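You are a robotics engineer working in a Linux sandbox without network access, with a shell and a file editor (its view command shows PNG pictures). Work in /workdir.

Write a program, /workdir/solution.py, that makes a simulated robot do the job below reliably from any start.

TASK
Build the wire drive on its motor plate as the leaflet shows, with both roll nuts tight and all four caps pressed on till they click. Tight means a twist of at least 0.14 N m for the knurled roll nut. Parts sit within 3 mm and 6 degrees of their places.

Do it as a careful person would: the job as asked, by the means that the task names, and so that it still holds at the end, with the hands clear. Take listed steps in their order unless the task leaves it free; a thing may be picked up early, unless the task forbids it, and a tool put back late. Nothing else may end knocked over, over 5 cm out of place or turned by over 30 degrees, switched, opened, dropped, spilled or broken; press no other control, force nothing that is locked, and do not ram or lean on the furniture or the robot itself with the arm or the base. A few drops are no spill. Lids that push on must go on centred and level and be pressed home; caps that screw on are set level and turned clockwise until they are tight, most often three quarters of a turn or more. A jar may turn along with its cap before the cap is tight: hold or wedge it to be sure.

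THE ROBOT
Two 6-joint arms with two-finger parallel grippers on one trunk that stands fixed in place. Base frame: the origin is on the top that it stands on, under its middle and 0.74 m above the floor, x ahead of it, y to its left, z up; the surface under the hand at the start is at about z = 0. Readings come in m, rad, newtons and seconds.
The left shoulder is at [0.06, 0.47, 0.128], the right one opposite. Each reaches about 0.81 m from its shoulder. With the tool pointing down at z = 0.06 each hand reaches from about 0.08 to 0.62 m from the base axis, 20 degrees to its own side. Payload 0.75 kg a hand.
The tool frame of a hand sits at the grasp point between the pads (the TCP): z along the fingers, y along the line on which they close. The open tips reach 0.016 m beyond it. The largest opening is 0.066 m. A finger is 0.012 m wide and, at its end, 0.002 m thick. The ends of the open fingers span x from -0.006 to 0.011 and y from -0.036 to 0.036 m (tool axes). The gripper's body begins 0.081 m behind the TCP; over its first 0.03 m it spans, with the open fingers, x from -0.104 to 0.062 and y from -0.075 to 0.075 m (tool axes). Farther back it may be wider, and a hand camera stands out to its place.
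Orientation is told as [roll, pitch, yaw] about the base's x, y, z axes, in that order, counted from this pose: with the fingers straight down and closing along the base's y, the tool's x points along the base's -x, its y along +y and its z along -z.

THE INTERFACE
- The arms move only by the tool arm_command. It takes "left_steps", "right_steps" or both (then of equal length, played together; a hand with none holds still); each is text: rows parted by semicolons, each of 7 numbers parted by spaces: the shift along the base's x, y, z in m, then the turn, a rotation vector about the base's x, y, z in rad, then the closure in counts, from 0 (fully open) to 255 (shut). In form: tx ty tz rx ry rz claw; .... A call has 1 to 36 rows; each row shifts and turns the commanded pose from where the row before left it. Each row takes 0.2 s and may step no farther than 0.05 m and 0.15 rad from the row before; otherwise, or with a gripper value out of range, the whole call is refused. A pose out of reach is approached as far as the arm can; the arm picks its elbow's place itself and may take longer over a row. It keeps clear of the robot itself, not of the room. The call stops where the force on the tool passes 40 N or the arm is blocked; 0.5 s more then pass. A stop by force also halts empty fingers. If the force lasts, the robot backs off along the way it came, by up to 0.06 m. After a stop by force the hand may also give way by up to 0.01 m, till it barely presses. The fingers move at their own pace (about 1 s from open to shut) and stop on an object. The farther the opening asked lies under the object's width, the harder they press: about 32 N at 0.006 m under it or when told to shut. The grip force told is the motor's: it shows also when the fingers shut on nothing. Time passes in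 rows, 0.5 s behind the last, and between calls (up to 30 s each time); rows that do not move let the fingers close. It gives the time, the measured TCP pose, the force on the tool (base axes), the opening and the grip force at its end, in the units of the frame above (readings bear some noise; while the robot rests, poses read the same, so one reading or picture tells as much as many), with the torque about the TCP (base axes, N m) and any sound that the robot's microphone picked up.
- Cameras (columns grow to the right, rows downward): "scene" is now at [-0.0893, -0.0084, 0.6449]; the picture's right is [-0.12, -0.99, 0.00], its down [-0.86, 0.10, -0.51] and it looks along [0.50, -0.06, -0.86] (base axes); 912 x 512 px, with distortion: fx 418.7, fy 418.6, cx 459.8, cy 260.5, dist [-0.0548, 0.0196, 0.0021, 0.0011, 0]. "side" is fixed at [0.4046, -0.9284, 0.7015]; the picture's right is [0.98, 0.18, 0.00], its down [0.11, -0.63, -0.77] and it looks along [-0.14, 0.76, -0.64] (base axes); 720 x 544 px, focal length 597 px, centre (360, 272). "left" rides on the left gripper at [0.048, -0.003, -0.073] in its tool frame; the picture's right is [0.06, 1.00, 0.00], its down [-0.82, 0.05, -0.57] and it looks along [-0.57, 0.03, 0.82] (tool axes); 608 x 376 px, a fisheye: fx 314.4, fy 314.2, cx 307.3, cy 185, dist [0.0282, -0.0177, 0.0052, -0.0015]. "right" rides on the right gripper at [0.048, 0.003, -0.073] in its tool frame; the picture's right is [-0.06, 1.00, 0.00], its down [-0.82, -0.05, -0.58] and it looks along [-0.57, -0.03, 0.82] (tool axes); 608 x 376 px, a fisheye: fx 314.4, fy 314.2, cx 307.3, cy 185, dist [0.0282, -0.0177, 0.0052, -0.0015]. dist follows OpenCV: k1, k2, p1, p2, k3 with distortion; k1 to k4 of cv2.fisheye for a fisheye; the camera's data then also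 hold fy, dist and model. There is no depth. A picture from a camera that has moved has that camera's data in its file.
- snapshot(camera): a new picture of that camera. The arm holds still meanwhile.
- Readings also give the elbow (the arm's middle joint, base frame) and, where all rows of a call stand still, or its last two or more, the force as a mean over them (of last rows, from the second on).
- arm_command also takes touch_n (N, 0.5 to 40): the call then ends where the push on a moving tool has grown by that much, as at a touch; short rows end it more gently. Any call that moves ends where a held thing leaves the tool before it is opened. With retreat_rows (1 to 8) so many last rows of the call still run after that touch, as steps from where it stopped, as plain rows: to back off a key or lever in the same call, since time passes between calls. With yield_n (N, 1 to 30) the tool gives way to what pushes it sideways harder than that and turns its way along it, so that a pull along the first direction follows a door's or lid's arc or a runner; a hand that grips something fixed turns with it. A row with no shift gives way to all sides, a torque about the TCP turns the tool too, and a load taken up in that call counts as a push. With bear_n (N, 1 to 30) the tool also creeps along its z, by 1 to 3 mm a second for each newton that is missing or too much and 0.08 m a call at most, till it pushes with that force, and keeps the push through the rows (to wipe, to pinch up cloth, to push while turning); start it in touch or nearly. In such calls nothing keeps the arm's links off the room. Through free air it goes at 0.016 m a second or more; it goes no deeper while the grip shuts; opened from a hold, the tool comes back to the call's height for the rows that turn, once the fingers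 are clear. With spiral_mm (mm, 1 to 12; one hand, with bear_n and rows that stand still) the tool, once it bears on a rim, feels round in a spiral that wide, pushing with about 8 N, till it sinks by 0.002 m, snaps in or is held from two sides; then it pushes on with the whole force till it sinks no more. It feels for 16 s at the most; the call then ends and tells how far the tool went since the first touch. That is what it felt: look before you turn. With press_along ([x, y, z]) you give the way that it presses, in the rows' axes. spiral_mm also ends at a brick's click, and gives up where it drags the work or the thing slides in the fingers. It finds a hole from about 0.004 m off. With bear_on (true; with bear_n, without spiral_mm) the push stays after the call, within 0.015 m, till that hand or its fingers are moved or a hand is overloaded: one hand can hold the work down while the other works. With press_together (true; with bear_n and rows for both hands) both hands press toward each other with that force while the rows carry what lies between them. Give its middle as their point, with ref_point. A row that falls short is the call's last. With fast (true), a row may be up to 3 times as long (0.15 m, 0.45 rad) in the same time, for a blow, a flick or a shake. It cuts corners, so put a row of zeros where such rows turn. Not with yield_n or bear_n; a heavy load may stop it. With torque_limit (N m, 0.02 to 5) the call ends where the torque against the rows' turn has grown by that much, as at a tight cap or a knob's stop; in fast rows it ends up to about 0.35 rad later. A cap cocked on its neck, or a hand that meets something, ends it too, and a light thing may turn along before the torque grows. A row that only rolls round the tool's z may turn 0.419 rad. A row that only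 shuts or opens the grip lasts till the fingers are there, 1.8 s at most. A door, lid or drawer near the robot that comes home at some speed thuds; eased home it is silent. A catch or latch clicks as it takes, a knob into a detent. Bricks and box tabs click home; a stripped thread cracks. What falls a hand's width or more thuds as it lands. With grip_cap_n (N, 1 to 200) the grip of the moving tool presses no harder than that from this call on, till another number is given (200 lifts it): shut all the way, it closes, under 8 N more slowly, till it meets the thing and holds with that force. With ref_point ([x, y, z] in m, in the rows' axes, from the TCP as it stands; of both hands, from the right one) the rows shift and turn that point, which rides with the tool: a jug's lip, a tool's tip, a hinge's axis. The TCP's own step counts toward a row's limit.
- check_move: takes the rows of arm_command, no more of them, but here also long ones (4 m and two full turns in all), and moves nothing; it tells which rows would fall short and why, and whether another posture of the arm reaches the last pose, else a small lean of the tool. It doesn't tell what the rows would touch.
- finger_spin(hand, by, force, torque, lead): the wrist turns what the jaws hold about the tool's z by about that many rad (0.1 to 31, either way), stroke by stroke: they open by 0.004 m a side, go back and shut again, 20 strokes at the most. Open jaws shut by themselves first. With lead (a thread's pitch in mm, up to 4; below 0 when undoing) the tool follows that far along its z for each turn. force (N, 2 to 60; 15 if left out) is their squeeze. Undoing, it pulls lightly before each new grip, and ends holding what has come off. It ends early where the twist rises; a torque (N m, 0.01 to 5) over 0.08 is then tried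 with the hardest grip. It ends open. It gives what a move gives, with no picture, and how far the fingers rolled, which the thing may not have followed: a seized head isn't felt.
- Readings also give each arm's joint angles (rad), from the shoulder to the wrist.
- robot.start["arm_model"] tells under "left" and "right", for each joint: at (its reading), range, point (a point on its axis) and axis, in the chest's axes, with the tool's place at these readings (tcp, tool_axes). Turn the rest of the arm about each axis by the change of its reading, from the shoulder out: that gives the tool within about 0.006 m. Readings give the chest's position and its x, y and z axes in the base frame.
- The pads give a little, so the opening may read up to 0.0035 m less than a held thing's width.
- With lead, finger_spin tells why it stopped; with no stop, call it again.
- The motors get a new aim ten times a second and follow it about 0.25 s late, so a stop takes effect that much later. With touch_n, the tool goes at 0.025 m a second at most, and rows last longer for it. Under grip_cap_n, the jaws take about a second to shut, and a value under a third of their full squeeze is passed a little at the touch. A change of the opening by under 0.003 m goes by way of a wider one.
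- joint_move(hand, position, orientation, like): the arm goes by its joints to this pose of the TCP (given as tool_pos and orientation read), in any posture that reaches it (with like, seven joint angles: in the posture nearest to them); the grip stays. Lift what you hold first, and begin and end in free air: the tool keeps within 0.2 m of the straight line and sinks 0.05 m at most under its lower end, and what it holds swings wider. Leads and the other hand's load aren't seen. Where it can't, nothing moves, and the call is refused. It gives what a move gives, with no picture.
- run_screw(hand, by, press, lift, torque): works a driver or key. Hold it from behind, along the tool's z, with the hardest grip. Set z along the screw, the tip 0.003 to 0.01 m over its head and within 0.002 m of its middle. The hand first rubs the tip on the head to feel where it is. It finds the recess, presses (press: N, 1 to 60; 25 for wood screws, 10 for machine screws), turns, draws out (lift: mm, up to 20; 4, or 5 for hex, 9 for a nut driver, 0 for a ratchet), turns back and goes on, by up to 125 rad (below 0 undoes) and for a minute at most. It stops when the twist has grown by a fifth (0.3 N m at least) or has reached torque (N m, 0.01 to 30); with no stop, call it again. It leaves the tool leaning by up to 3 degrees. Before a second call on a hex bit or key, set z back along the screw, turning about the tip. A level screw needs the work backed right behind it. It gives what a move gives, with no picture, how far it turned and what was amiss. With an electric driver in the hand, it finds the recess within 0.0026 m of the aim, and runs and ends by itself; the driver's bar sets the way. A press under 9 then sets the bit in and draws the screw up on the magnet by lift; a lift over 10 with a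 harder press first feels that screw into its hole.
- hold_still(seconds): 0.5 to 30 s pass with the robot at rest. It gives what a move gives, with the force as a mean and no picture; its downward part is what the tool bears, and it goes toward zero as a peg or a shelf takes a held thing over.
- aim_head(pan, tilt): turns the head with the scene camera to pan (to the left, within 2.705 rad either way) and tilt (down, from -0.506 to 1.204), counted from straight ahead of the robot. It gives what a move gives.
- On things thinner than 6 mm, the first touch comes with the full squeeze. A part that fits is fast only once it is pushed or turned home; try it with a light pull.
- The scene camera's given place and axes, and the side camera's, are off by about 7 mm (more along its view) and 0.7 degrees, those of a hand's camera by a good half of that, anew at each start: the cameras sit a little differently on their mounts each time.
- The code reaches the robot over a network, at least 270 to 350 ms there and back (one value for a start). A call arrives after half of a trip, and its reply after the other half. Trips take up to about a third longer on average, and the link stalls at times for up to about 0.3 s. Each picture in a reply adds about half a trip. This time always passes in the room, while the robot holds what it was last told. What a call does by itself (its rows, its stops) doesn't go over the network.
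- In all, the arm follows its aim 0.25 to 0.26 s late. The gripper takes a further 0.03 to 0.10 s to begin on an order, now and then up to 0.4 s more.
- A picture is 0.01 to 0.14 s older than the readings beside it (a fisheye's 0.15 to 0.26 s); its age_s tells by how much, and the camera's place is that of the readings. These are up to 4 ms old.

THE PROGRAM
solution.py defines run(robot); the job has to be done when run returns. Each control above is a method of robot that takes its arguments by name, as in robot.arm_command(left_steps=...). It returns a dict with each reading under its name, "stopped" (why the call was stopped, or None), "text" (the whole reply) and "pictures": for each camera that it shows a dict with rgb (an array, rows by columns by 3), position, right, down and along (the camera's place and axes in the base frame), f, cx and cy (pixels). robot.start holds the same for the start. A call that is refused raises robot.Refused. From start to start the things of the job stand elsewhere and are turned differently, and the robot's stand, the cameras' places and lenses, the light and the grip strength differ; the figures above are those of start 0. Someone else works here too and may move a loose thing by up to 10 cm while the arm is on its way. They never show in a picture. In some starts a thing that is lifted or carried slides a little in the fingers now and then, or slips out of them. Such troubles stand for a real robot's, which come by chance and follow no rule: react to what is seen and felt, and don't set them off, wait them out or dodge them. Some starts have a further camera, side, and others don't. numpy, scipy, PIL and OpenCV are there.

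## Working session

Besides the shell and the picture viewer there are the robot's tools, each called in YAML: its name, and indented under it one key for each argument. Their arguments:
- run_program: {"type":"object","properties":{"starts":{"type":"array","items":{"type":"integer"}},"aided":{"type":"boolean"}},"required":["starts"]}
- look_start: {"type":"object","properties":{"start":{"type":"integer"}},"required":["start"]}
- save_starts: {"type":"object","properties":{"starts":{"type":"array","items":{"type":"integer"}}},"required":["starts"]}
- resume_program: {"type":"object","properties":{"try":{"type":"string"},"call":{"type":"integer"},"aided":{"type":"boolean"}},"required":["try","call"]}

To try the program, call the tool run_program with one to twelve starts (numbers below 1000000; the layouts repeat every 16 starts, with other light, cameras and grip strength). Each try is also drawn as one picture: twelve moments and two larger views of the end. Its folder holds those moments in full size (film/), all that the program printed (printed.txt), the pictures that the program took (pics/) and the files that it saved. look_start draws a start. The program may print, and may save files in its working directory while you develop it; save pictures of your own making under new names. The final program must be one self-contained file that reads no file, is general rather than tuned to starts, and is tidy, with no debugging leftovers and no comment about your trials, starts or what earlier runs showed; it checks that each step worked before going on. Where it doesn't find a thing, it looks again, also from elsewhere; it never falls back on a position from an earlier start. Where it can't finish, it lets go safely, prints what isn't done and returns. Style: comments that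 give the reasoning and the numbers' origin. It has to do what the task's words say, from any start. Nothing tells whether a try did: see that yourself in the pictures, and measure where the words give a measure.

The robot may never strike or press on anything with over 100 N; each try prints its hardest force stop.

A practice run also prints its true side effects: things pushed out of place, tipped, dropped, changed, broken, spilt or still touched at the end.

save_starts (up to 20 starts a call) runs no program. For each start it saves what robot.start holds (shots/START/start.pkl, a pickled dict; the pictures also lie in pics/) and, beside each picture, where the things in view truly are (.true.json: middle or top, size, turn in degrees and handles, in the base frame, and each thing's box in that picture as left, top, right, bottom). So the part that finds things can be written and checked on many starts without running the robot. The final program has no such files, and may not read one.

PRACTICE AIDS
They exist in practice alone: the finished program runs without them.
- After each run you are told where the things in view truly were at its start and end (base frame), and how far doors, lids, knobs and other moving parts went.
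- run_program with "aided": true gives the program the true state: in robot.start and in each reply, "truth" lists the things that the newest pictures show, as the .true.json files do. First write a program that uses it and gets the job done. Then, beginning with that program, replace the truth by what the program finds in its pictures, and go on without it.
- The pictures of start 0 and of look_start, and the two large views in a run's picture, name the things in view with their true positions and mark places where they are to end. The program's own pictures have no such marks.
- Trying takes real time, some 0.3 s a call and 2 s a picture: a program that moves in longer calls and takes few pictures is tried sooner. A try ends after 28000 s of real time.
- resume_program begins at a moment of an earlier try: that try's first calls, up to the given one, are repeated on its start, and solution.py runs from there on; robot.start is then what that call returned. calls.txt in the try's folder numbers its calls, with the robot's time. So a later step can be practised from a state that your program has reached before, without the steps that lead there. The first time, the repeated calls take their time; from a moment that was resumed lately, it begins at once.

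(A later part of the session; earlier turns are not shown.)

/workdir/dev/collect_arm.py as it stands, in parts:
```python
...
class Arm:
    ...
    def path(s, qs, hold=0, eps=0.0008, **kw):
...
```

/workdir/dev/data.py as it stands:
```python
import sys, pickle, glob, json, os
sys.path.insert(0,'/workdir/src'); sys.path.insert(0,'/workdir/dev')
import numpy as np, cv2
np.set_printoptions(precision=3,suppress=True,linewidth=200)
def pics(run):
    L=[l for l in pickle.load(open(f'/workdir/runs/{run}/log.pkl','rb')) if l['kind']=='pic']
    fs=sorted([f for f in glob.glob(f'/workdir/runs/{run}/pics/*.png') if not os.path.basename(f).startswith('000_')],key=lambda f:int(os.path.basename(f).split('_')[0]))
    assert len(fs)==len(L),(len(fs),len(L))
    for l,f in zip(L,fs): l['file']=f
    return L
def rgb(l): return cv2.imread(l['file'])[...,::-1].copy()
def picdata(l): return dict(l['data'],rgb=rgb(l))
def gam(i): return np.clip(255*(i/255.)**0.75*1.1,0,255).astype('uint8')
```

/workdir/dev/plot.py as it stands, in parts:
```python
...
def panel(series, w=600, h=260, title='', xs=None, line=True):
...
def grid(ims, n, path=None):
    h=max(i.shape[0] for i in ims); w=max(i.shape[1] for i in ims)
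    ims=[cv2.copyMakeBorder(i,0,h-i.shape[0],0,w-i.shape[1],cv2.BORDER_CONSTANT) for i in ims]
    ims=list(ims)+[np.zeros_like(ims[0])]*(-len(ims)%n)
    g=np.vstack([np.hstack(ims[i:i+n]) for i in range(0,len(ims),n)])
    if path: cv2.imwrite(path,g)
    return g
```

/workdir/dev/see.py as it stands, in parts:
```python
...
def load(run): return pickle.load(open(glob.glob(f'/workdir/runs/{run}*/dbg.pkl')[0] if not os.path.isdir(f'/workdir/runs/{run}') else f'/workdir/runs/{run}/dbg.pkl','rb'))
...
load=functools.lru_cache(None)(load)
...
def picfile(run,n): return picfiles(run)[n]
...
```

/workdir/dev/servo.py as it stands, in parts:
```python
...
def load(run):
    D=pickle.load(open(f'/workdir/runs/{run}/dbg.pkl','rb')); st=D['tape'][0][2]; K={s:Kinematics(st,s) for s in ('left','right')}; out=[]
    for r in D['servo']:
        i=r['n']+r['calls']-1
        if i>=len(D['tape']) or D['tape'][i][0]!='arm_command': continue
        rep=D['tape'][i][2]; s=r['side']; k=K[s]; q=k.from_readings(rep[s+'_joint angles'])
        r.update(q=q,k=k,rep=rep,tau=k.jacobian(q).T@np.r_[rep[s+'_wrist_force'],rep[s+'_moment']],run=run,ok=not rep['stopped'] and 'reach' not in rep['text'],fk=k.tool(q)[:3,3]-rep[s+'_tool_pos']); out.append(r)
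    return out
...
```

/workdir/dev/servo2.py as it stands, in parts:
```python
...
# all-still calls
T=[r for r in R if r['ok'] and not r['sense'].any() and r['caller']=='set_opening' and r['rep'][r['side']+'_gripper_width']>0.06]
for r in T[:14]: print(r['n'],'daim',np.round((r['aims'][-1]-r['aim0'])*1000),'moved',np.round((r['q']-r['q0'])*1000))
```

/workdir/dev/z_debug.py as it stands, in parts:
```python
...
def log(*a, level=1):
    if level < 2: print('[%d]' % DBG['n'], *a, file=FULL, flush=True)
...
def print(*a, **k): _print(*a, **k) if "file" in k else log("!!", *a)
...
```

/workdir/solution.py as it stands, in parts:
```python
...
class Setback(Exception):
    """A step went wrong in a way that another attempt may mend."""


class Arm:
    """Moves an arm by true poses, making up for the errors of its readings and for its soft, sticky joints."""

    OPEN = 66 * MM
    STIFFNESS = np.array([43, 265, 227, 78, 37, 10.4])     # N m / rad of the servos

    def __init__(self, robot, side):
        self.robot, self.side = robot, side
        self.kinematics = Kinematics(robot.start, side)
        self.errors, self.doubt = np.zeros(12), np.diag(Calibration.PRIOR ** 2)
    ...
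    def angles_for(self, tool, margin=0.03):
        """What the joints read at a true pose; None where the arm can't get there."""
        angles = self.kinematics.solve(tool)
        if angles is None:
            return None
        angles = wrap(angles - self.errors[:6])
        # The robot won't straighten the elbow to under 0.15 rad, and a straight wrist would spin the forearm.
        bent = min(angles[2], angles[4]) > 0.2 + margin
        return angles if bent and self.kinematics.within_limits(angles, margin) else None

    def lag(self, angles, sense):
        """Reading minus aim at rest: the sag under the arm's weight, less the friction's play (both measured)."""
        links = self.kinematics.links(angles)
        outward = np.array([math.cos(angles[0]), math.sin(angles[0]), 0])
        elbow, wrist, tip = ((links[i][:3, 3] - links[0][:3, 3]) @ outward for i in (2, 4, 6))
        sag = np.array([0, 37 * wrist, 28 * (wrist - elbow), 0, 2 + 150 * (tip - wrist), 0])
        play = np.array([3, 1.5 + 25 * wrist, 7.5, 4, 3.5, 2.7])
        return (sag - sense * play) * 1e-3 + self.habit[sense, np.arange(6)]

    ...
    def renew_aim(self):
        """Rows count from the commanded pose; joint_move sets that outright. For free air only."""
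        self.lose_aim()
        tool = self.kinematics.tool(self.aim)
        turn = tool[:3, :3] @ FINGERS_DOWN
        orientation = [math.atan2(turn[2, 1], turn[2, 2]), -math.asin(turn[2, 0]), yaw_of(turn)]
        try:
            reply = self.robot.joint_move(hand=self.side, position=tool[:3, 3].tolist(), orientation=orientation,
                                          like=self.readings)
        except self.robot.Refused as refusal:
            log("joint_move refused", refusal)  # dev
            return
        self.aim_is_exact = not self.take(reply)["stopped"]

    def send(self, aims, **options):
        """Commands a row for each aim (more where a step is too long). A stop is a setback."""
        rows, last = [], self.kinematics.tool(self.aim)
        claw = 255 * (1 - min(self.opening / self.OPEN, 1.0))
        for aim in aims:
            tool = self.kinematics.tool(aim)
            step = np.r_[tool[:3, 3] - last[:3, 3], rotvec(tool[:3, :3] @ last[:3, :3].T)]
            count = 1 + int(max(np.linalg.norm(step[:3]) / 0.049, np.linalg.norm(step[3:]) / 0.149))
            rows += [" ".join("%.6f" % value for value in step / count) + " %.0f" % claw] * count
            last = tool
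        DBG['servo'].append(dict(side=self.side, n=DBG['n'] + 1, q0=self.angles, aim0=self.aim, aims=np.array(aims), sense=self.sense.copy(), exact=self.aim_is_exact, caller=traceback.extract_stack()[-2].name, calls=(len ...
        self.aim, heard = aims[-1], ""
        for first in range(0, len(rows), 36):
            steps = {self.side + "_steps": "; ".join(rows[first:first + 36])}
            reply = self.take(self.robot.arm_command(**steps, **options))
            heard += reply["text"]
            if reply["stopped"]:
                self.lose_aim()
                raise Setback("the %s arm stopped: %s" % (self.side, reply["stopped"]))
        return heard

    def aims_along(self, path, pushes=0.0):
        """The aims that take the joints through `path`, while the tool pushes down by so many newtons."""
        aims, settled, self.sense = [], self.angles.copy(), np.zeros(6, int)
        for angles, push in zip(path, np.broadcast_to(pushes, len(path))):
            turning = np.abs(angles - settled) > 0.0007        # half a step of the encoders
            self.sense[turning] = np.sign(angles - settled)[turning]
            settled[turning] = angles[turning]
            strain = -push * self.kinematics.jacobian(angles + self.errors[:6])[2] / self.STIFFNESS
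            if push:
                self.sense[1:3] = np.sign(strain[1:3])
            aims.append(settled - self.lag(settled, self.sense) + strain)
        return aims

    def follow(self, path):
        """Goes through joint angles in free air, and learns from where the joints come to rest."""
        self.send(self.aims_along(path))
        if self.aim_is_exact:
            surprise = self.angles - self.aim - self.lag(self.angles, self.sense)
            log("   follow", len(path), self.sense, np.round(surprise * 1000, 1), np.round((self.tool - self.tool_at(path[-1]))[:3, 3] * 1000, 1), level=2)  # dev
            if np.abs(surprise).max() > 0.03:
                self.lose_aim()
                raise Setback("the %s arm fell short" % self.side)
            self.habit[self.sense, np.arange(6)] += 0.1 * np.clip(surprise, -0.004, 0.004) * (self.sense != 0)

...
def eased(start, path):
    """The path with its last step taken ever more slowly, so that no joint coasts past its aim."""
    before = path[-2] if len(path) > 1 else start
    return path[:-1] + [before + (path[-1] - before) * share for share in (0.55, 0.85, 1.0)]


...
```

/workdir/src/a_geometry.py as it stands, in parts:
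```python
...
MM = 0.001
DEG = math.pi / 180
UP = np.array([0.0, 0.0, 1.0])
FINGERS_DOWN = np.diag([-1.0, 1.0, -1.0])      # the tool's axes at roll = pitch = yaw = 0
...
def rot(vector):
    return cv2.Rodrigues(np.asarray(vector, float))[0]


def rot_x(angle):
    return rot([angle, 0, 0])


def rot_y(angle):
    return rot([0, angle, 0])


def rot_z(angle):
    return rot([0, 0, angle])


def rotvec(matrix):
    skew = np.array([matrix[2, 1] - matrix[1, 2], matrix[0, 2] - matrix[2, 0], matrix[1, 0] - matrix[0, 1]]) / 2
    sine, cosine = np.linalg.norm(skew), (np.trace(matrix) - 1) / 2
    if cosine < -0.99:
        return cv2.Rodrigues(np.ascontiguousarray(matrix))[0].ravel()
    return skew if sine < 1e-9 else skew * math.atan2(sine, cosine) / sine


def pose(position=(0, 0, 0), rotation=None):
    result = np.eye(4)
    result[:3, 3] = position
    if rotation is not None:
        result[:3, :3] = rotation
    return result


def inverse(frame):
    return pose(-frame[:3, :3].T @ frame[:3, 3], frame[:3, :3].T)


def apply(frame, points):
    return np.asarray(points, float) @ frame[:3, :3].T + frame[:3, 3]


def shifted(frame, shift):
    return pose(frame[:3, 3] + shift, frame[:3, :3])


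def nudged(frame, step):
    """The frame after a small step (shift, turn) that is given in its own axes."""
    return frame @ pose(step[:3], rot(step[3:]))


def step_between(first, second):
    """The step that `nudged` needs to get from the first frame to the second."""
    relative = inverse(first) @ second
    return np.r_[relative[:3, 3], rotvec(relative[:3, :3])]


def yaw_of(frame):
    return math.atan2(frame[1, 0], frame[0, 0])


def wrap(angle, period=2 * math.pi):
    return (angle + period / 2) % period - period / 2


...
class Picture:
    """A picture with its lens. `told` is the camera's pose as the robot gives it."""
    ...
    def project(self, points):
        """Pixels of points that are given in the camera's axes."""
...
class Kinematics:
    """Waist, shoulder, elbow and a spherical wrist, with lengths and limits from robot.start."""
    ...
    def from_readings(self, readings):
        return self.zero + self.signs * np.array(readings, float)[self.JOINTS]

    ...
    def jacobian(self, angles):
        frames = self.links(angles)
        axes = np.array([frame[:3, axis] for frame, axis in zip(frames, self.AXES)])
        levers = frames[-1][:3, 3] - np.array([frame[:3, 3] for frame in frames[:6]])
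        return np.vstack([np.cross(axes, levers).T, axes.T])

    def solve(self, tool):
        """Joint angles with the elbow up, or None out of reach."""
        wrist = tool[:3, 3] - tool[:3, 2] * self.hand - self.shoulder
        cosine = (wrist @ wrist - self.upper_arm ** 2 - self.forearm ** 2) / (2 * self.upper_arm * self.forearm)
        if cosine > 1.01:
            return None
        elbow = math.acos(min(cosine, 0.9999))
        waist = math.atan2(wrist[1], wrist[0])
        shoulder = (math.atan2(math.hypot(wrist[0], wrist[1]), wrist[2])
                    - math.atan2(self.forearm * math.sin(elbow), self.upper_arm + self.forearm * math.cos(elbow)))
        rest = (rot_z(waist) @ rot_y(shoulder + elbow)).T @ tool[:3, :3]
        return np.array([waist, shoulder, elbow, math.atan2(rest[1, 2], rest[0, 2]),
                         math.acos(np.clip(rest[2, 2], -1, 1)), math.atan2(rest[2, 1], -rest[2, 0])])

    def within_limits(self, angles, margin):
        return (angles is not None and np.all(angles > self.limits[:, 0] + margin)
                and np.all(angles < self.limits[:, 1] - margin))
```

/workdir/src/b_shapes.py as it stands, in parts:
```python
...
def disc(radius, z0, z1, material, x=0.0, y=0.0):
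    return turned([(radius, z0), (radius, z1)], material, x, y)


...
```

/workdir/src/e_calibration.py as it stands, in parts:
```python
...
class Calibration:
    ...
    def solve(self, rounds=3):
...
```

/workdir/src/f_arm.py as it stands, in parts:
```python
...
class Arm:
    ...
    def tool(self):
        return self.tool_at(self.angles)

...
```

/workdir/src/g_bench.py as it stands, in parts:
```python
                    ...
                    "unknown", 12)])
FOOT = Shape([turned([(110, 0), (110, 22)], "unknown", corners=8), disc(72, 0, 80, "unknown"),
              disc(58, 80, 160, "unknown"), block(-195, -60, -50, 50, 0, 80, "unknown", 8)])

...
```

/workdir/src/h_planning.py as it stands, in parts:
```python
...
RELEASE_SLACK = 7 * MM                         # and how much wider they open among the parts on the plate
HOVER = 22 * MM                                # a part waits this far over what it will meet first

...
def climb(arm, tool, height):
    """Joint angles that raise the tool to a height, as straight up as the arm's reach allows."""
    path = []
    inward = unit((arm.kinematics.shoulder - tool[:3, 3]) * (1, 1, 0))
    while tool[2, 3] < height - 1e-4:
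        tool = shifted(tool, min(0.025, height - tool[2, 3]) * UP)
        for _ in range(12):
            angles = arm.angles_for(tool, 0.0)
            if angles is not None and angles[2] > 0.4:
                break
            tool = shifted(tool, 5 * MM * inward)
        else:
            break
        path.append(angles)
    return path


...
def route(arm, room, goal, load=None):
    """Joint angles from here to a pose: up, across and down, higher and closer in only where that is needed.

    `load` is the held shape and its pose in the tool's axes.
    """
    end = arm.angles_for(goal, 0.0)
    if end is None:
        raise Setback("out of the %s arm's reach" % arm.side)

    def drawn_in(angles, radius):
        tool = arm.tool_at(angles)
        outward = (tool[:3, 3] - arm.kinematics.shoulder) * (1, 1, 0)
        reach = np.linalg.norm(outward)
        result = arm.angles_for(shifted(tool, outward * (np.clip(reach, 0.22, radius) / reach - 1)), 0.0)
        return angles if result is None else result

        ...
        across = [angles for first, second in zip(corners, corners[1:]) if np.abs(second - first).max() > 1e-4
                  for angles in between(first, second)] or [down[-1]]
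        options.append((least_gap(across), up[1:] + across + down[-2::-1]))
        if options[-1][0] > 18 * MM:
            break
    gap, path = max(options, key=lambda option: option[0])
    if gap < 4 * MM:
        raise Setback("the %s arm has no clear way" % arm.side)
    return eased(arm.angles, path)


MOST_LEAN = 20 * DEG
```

```bash
cd /workdir/dev; cat > servo6.py <<'E'
from data import *
from j_job import *
import plot
ims=[]
for run in ('009_start3','010_start3'):
    D=pickle.load(open(f'/workdir/runs/{run}/dbg.pkl','rb')); st=D['tape'][0][2]; K=Kinematics(st,'left'); C=None; o=[]
    for name,kw,r in D['tape'][1:]:
        if name=='joint_move':
            a=kw['orientation']; C=pose(kw['position'],rot_z(a[2])@rot_y(a[1])@rot_x(a[0])@FINGERS_DOWN)
        else:
            for row in kw['left_steps'].split(';'):
                v=np.array(row.split(),float); C=pose(C[:3,3]+v[:3],rot(v[3:6])@C[:3,:3])
        q=K.from_readings(r['left_joint angles']); T=K.tool(q); R=rot_z(-q[0])
        w=lambda T:T[:3,3]-K.hand*T[:3,2]
        o.append(np.r_[R@(T[:3,3]-C[:3,3]),R@rotvec(T[:3,:3]@C[:3,:3].T)]*1000)
    o=np.array(o)[5:215]
    ims+=[plot.panel(o[:,:3].T,1400,240,run+' radial tang z'),plot.panel(o[:,3:].T,1400,200,'rot')]
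plot.grid(ims,1,'/workdir/tmp/a.png')
E
python3 servo6.py && echo ok
```

```text
ok
```

View /workdir/tmp/a.png

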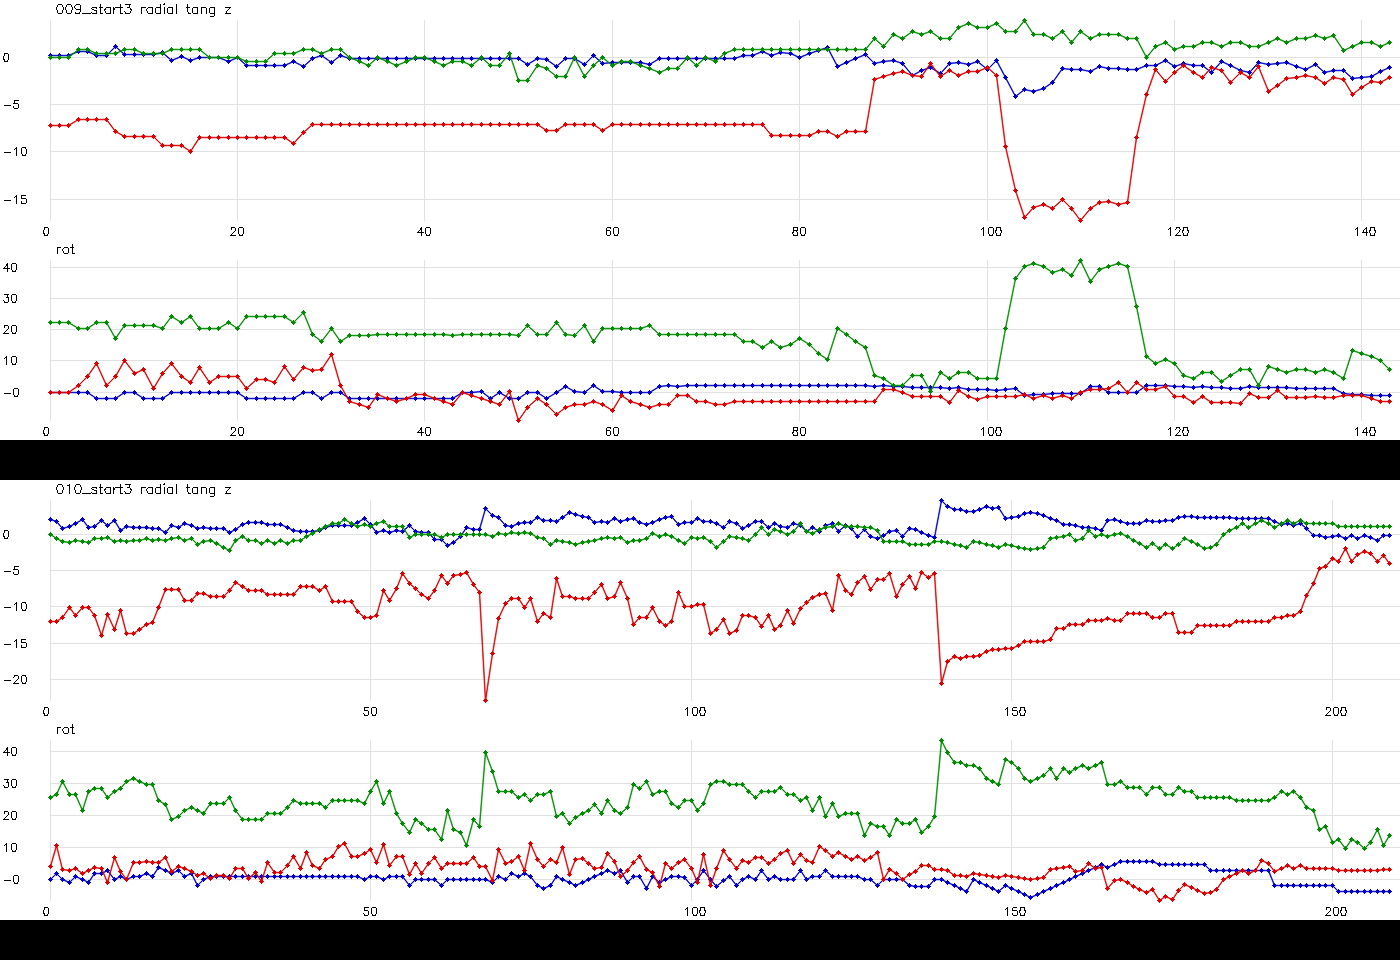

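```bash
cd /workdir/dev; python3 - <<'E'
from data import *
import plot
ims=[]
for s in range(16):
    f=glob.glob(f'/workdir/shots/{s}/pics/*{"left" if s%2 else "right"}.png')[0]
    ims.append(cv2.resize(cv2.imread(f),None,fx=0.66,fy=0.66,interpolation=cv2.INTER_AREA))
plot.grid(ims,4,'/workdir/tmp/a.png')
P=[]
for s in range(16):
    for f in glob.glob(f'/workdir/shots/{s}/pics/*.true.json'):
        t=json.load(open(f)); t=t['things'] if isinstance(t,dict) else t
        P+=[u['centre'][:2] for u in t if 'centre' in u and u['centre'][2]<0.03]
P=np.unique(np.array(P),axis=0); print(P.min(0),P.max(0),len(P))
E
```

```text
[-0.05  -0.632] [0.652 0.586] 256
```

View /workdir/tmp/a.png

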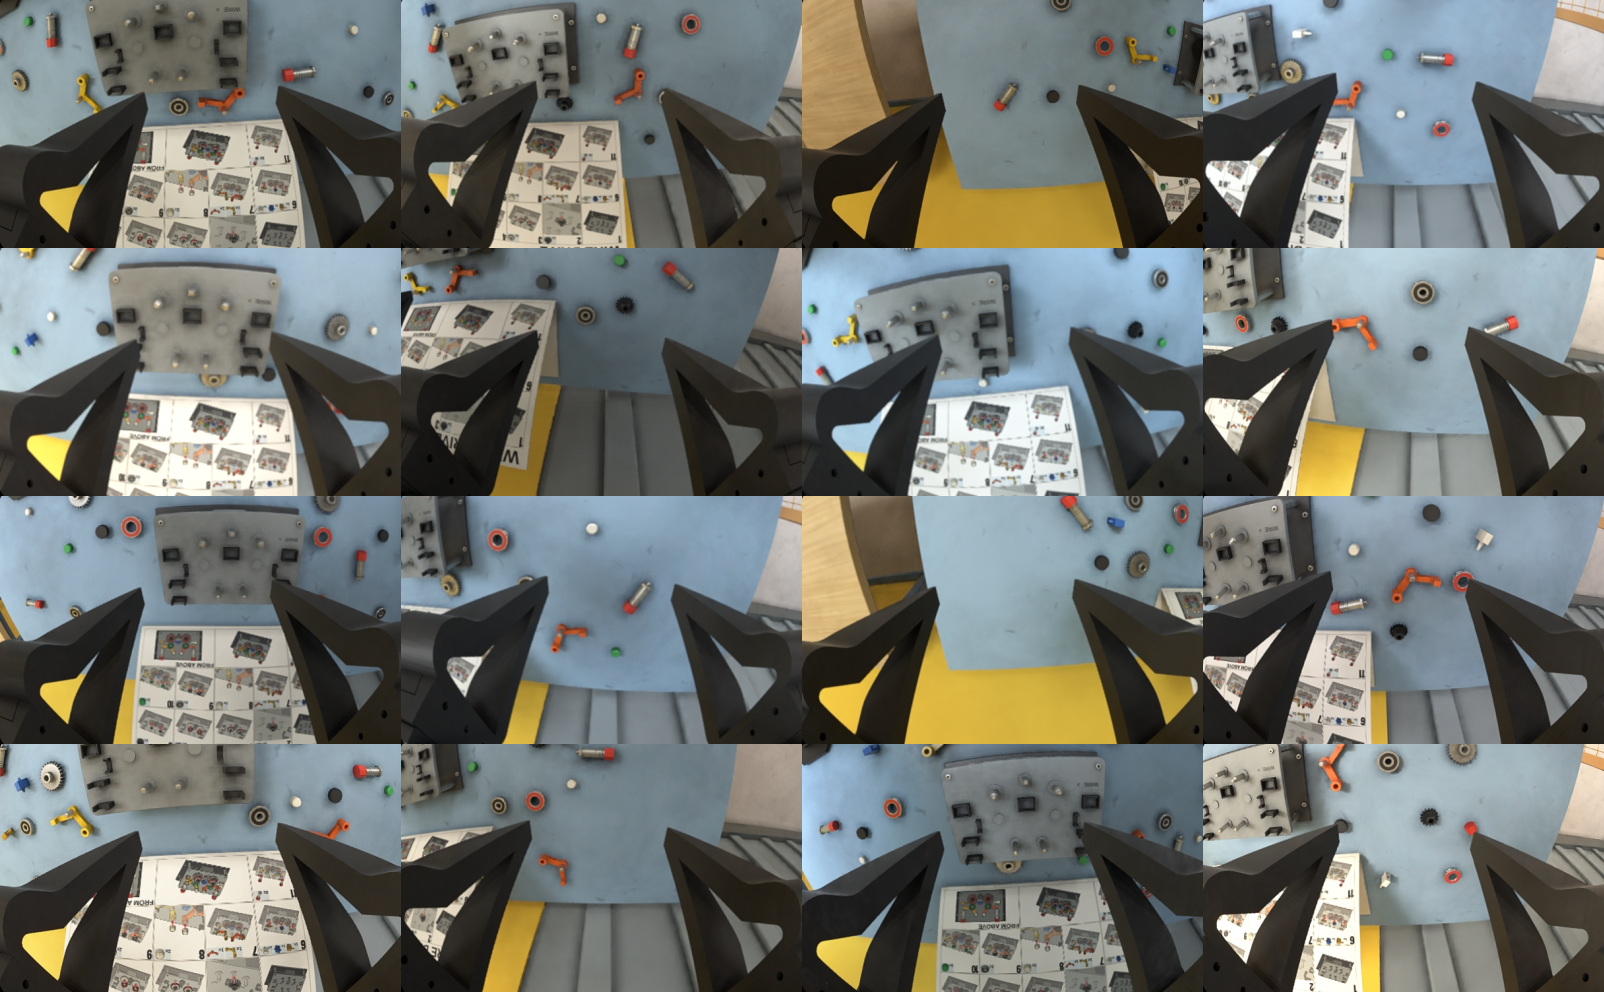

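```bash
cd /workdir/dev; python3 - <<'E'
from see import *
from j_job import *
ims=[]
for run in ('008_start0','008_start3'):
    D=load(run); xs=np.arange(1.0,-0.4,-0.003); ys=np.arange(1.15,-1.15,-0.003); out=np.zeros((len(xs),len(ys),3),'uint8')
    L=[(D['tape'][0][2]['pictures'][c],f'/workdir/runs/{run}/pics/000_{c}.png') for c in ('side',) if c in D['tape'][0][2]['pictures']]
    L+=[(t[2]['pictures']['scene'],picfile(run,n)) for n,t in enumerate(D['tape']) if t[0]=='snapshot' and t[1]['camera']=='scene'][:3]
    for d,f in L:
        im=cv2.imread(f); p=Picture(dict(d,rgb=im)); X=apply(inverse(p.told),grid(xs,ys,[0])); px=p.project(X); px[X[:,2]<0.1]=-5
        o=cv2.remap(im,px.reshape(len(xs),len(ys),2).astype('f4'),None,cv2.INTER_NEAREST); m=o.any(2); out[m]=o[m]
    for x in (0,0.5): out[np.abs(xs-x).argmin()]=255
    for y in (-1,-0.5,0,0.5,1): out[:,np.abs(ys-y).argmin()]=255
    ims.append(out)
for s in range(16):
    for f in glob.glob(f'/workdir/shots/{s}/pics/*.true.json'):
        t=json.load(open(f)); t=t['things'] if isinstance(t,dict) else t
        for u in t:
            if 'centre' in u: cv2.circle(ims[1],(int((1.15-u['centre'][1])/0.003),int((1-u['centre'][0])/0.003)),2,(255,0,255),-1)
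plot.grid(ims,2,'/workdir/tmp/a.png')
E
```

```text
(no output)
```

View /workdir/tmp/a.png

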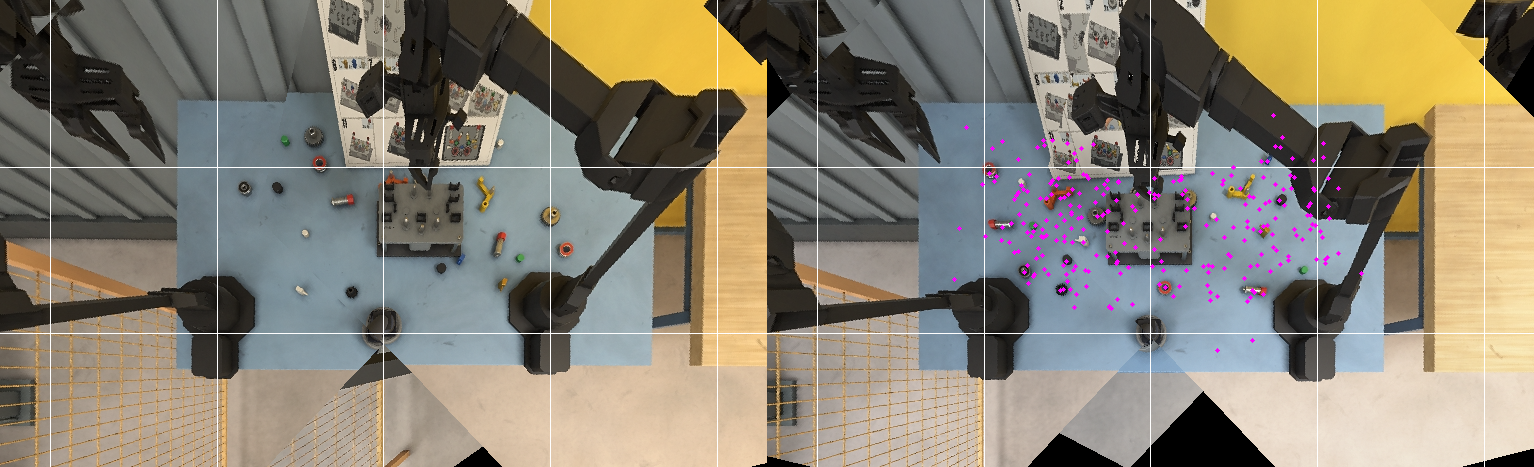

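```bash
cd /workdir/dev; python3 - <<'E'
from see import *
for run in ('008_start0','008_start2','008_start3'):
    D=load(run); T=D['tape']
    for n,t in enumerate(T):
        if t[0]=='finger_spin':
            s=t[1]['hand']; print(run,n,s,T[n-1][2][s+'_joint angles'],t[2][s+'_joint angles'],round(t[2]['t']-T[n-1][2]['t'],1),[l for l in t[2]['text'].split('\n') if not l.startswith(('left','right','chest','head'))])
            for u in T[n:n+8]:
                tr=u[2].get('truth') if u[0]=='snapshot' else None
                if tr: print('   ',[ (v['centre'],v['foot_top_z'],v['tilt']) for v in (tr['things'] if isinstance(tr,dict) else tr) if 'nut' in v['name']]); break
print({k:v for k,v in t[2].items() if k not in('text','pictures','truth')}); print(T[0][2]['arm_model']['left']['range'])
print([v for v in T[-1][2]['truth']][:30] if not isinstance(T[-1][2]['truth'],dict) else T[-1][2]['truth'].keys())
E
```

```text
008_start0 201 right [1.045, 0.133, 0.0, 1.761, -0.028, 1.223, 0.049] [1.033, 0.119, 0.0, 1.792, -0.016, 1.22, 0.63] 28.3 ['t: 420.2', 'fingers rolled: 2.618', 'strokes: 2', 'stopped: the grip shut on nothing']
    [([0.317, -0.106, 0.079], [0.07, 0.087], 176)]
008_start2 202 left [1.127, 0.628, 0.0, 0.993, -0.08, 1.487, 0.129] [1.176, 0.586, 0.0, 1.08, -0.07, 1.482, -3.028] 19.9 ['t: 409.0', 'heard: thud, thud', 'stops so far: 2, the hardest at 43 N', 'fingers rolled: 2.793', 'strokes: 2', 'stopped: the grip shut on nothing']
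    [([-0.004, -0.248, -0.726], [-0.745, -0.708], 90)]
008_start3 212 left [1.21, 0.75, 0.0, 0.794, 0.014, 1.573, -0.079] [1.215, 0.749, 0.0, 0.805, 0.003, 1.587, -3.06] 32.1 ['t: 417.6', 'fingers rolled: 2.67', 'strokes: 5', 'stopped: the arm has no room for the strokes']
    [([0.255, -0.04, 0.107], [0.1, 0.115], 0)]
{'stopped': None, 'taken': ''}
[[-3.05433, 3.05433], [-1.81514, 1.22173], [0.0, 0.0], [0.03491, 3.10669], [-3.05433, 3.05433], [-1.8326, 2.19911], [-3.05433, 3.05433]]
[{'name': 'motor pinion', 'centre': [0.241, 0.0, 0.084], 'size': [0.036, 0.036, 0.024], 'yaw': 0.0, 'tilt': 0, 'foot_top_z': [0.072, 0.096]}, {'name': 'inlet guide', 'centre': [0.275, 0.082, 0.085], 'size': [0.034, 0.012, 0.03], 'yaw': -91.0, 'tilt': 0, 'foot_top_z': [0.07, 0.1]}, {'name': 'middle guide', 'centre': [0.516, -0.351, 0.015], 'size': [0.032, 0.012, 0.03], 'yaw': 158.0, 'tilt': 0, 'foot_top_z': [0.0, 0.03]}, {'name': 'outlet guide', 'centre': [0.304, -0.331, 0.015], 'size': [0.034, 0.012, 0.03], 'yaw': 40.0, 'tilt': 0, 'foot_top_z': [0.0, 0.03]}, {'name': 'drive gear', 'centre': [0.255, 0.04, 0.083], 'size': [0.056, 0.055, 0.022], 'yaw': -31.0, 'tilt': 0, 'foot_top_z': [0.072, 0.094]}, {'name': 'grooved feed roll', 'centre': [0.255, -0.04, 0.088], 'size': [0.04, 0.039, 0.012], 'yaw': -12.0, 'tilt': 0, 'foot_top_z': [0.082, 0.094]}, {'name': 'pressure arm', 'centre': [0.314, 0.05, 0.087], 'size': [0.079, 0.059, 0.029], 'yaw': -90.0, 'tilt': 0, 'foot_top_z': [0.072, 0.101]}, {'name': 'smooth pressure roll', 'centre': [0.182, 0.378, 0.006], 'size': [0.037, 0.036, 0.012], 'yaw': 75.0, 'tilt': 0, 'foot_top_z': [0.0, 0.012]}, {'name': 'spring tensioner', 'centre': [0.339, 0.084, 0.087], 'size': [0.022, 0.066, 0.022], 'yaw': -90.0, 'tilt': 9, 'foot_top_z': [0.074, 0.1]}, {'name': 'drive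 gear', 'centre': [0.255, -0.04, 0.083], 'size': [0.056, 0.055, 0.022], 'yaw': -134.0, 'tilt': 0, 'foot_top_z': [0.072, 0.094]}, {'name': 'grooved feed roll', 'centre': [0.259, 0.036, 0.097], 'size': [0.04, 0.039, 0.012], 'yaw': 151.0, 'tilt': 31, 'foot_top_z': [0.08, 0.115]}, {'name': 'pressure arm', 'centre': [0.315, -0.051, 0.087], 'size': [0.079, 0.059, 0.029], 'yaw': -89.0, 'tilt': 0, 'foot_top_z': [0.072, 0.101]}, {'name': 'smooth pressure roll', 'centre': [0.295, -0.041, 0.088], 'size': [0.037, 0.036, 0.012], 'yaw': -103.0, 'tilt': 0, 'foot_top_z': [0.082, 0.094]}, {'name': 'spring tensioner', 'centre': [0.34, -0.084, 0.087], 'size': [0.022, 0.066, 0.022], 'yaw': -90.0, 'tilt': 3, 'foot_top_z': [0.075, 0.099]}, {'name': 'knurled roll nut', 'centre': [0.255, -0.04, 0.107], 'size': [0.027, 0.027, 0.015], 'yaw': -146.0, 'tilt': 0, 'foot_top_z': [0.1, 0.115]}, {'name': 'pivot cap', 'centre': [0.335, -0.02, 0.101], 'size': [0.017, 0.017, 0.013], 'yaw': -101.0, 'tilt': 0, 'foot_top_z': [0.094, 0.107]}]
```

```bash
cd /workdir
cat > src/f_arm.py <<'E'
from e_calibration import *


# ----------------------------------------------------------------------------------------------
# One arm
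# ----------------------------------------------------------------------------------------------

class Setback(Exception):
    """A step went wrong in a way that another attempt may mend."""


class Arm:
    """Moves an arm by true poses, making up for the errors of its readings and for its soft, sticky joints."""

    OPEN = 66 * MM
    STIFFNESS = np.array([43, 265, 227, 78, 37, 10.4])     # N m / rad of the servos

    def __init__(self, robot, side):
        self.robot, self.side = robot, side
        self.kinematics = Kinematics(robot.start, side)
        self.errors, self.doubt = np.zeros(12), np.diag(Calibration.PRIOR ** 2)
        self.take(robot.start)
        self.told_mount = inverse(self.tool) @ Picture(robot.start["pictures"][side]).told
        self.opening = self.OPEN               # as commanded; `width` is what is read
        self.aim = None                        # the joint angles that the servos are told, where known

    def take(self, reply):
        self.readings = reply[self.side + "_joint angles"]
        self.angles = self.kinematics.from_readings(self.readings)
        self.width = reply[self.side + "_gripper_width"]
        self.force = np.array(reply[self.side + "_wrist_force"], float)
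        self.moment = np.array(reply[self.side + "_moment"], float)
        return reply

    def accept(self, reply):
        """Takes a move's readings and gives its text. A stop is a setback, and leaves the aim unknown."""
        self.take(reply)
        if reply["stopped"] or "out of reach" in reply["text"]:
            self.aim = None
            raise Setback("the %s arm stopped: %s" % (self.side, reply["stopped"] or "out of reach"))
        return reply["text"]

    @property
    def mount(self):
        return nudged(self.told_mount, self.errors[6:])

    @property
    def tool(self):
        return self.tool_at(self.angles)

    def tool_at(self, angles):
        return self.kinematics.tool(angles + self.errors[:6])

    def angles_for(self, tool, margin=0.03):
        """What the joints read at a true pose; None where the arm can't get there."""
        angles = self.kinematics.solve(tool)
        if angles is None:
            return None
        angles = wrap(angles - self.errors[:6])
        # The robot won't straighten the elbow to under 0.15 rad, and a straight wrist would spin the forearm.
        bent = min(angles[2], angles[4]) > 0.2 + margin
        return angles if bent and self.kinematics.within_limits(angles, margin) else None

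    def reach(self, tool):
        angles = self.angles_for(tool, 0.0)
        if angles is None:
            raise Setback("out of the %s arm's reach" % self.side)
        return angles

    def lag(self, angles, sense):
        """Reading minus aim at rest: the sag under the arm's weight, less the friction's play (both measured)."""
        links = self.kinematics.links(angles)
        outward = np.array([math.cos(angles[0]), math.sin(angles[0]), 0])
        elbow, wrist, tip = ((links[i][:3, 3] - links[0][:3, 3]) @ outward for i in (2, 4, 6))
        sag = np.array([0, 37 * wrist, 28 * (wrist - elbow), 0, 150 * (tip - wrist), 0])
        play = np.array([3.5, 1.5 + 25 * wrist, 7.5, 4, 5, 2.7])
        return (sag - sense * play) * 1e-3

    def aims_along(self, path, pushes=0.0):
        """The aims that take the joints through `path`, while the tool pushes down by so many newtons."""
        aims, settled, sense = [], self.angles.copy(), np.zeros(6)
        for angles, push in zip(path, np.broadcast_to(pushes, len(path))):
            turning = np.abs(angles - settled) > 0.0007        # half a step of the encoders
            sense[turning] = np.sign(angles - settled)[turning]
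            settled[turning] = angles[turning]
            strain = -push * self.kinematics.jacobian(angles + self.errors[:6])[2] / self.STIFFNESS
            if push:
                sense[1:3] = np.sign(strain[1:3])
            aims.append(settled - self.lag(settled, sense) + strain)
        return aims

    def rows(self, aims):
        """A row for each aim, and more where a step is too long."""
        if self.aim is None:
            self.relax()
        rows, last = [], self.kinematics.tool(self.aim)
        claw = 255 * (1 - min(self.opening / self.OPEN, 1.0))
        for aim in aims:
            tool = self.kinematics.tool(aim)
            step = np.r_[tool[:3, 3] - last[:3, 3], rotvec(tool[:3, :3] @ last[:3, :3].T)]
            count = 1 + int(max(np.linalg.norm(step[:3]) / 0.049, np.linalg.norm(step[3:]) / 0.149))
            rows += [" ".join("%.6f" % value for value in step / count) + " %.0f" % claw] * count
            last = tool
        self.aim = aims[-1]
        return [{self.side + "_steps": "; ".join(rows[first:first + 36])} for first in range(0, len(rows), 36)]

    def send(self, aims):
        return "".join(self.accept(self.robot.arm_command(**steps)) for steps in self.rows(aims))

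    def put(self, aim):
        """Sets an aim close by. Rows come to rest with a scatter of 1 mm, joint_move with a third of that."""
        tool = self.kinematics.tool(aim)
        turn = tool[:3, :3] @ FINGERS_DOWN
        orientation = [math.atan2(turn[2, 1], turn[2, 2]), -math.asin(turn[2, 0]), yaw_of(turn)]
        try:
            reply = self.robot.joint_move(hand=self.side, position=tool[:3, 3].tolist(), orientation=orientation,
                                          like=self.readings)
        except self.robot.Refused:
            log("joint_move refused", traceback.format_exc()[-200:])  # dev
            if self.aim is None:
                self.aim = self.angles
            return self.send([aim])
        self.aim = aim
        return self.accept(reply)

    def relax(self):
        """Aims at where the arm is, so that it neither moves nor presses."""
        self.put(self.aims_along([self.angles])[0])

    def follow(self, path):
        """Goes through joint angles in free air."""
        aims = self.aims_along(path)
        if len(aims) > 1:
            self.send(aims[:-1])
        self.put(aims[-1])
        if np.abs(self.angles - path[-1]).max() > 0.04:
            raise Setback("the %s arm fell short" % self.side)

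    def go(self, goal, pace=12 * MM):
        """Goes along the straight line to a pose."""
        start = self.tool
        step = step_between(start, goal)
        count = max(2, math.ceil(np.linalg.norm(step[:3]) / pace), math.ceil(np.linalg.norm(step[3:]) / 0.12))
        self.follow([self.reach(nudged(start, step * (i + 1) / count)) for i in range(count)])

    def come_down_to(self, goal):
        """Arrives from 5 mm above and a little aside, so that every joint has just turned the same way as ever.

        A joint at rest breaks loose with a jump of about 1 mm at the tool, so no finer trim is had without that.
        """
        run_up = self.reach(shifted(goal, 5 * MM * UP)) + (0.007, 0, 0, -0.014, 0, 0.014)
        for aim in self.aims_along([run_up, self.reach(goal)]):
            self.put(aim)
        DBG['servo'].append(dict(side=self.side, n=DBG['n'], want=self.reach(goal), run_up=run_up, q=self.angles))  # dev

    def sink(self, depth):
        """Goes on straight down after `come_down_to`, with each joint's lag left as it is."""
        self.put(self.aim + self.reach(shifted(self.tool, -depth * UP)) - self.angles)

    def push(self, newtons):
        return self.send(self.aims_along([self.angles] * 2, newtons))

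    def set_opening(self, opening):
        if self.aim is None:
            self.relax()
        self.opening = opening
        return self.send([self.aim])
E
python3 - <<'E'
s=open('/workdir/src/h_planning.py').read()
s=s.replace("    return eased(arm.angles, path)\n\n\nMOST_LEAN = 20 * DEG\n","    return path\n").replace("HOVER = 22 * MM ","MOST_LEAN = 20 * DEG                           # of the hand as it fits a part\nHOVER = 22 * MM ")
open('/workdir/src/h_planning.py','w').write(s)
s=open('/workdir/src/g_bench.py').read()
s=s.replace('''disc(72, 0, 80, "unknown"),
              disc(58, 80, 160, "unknown")''','''disc(72, 0, 80, "unknown"),
              disc(82, 80, 250, "unknown")''')
open('/workdir/src/g_bench.py','w').write(s)
E
grep -n "HOVER =" src/h_planning.py
```

```text
11:HOVER = 22 * MM                                # a part waits this far over what it will meet first
```

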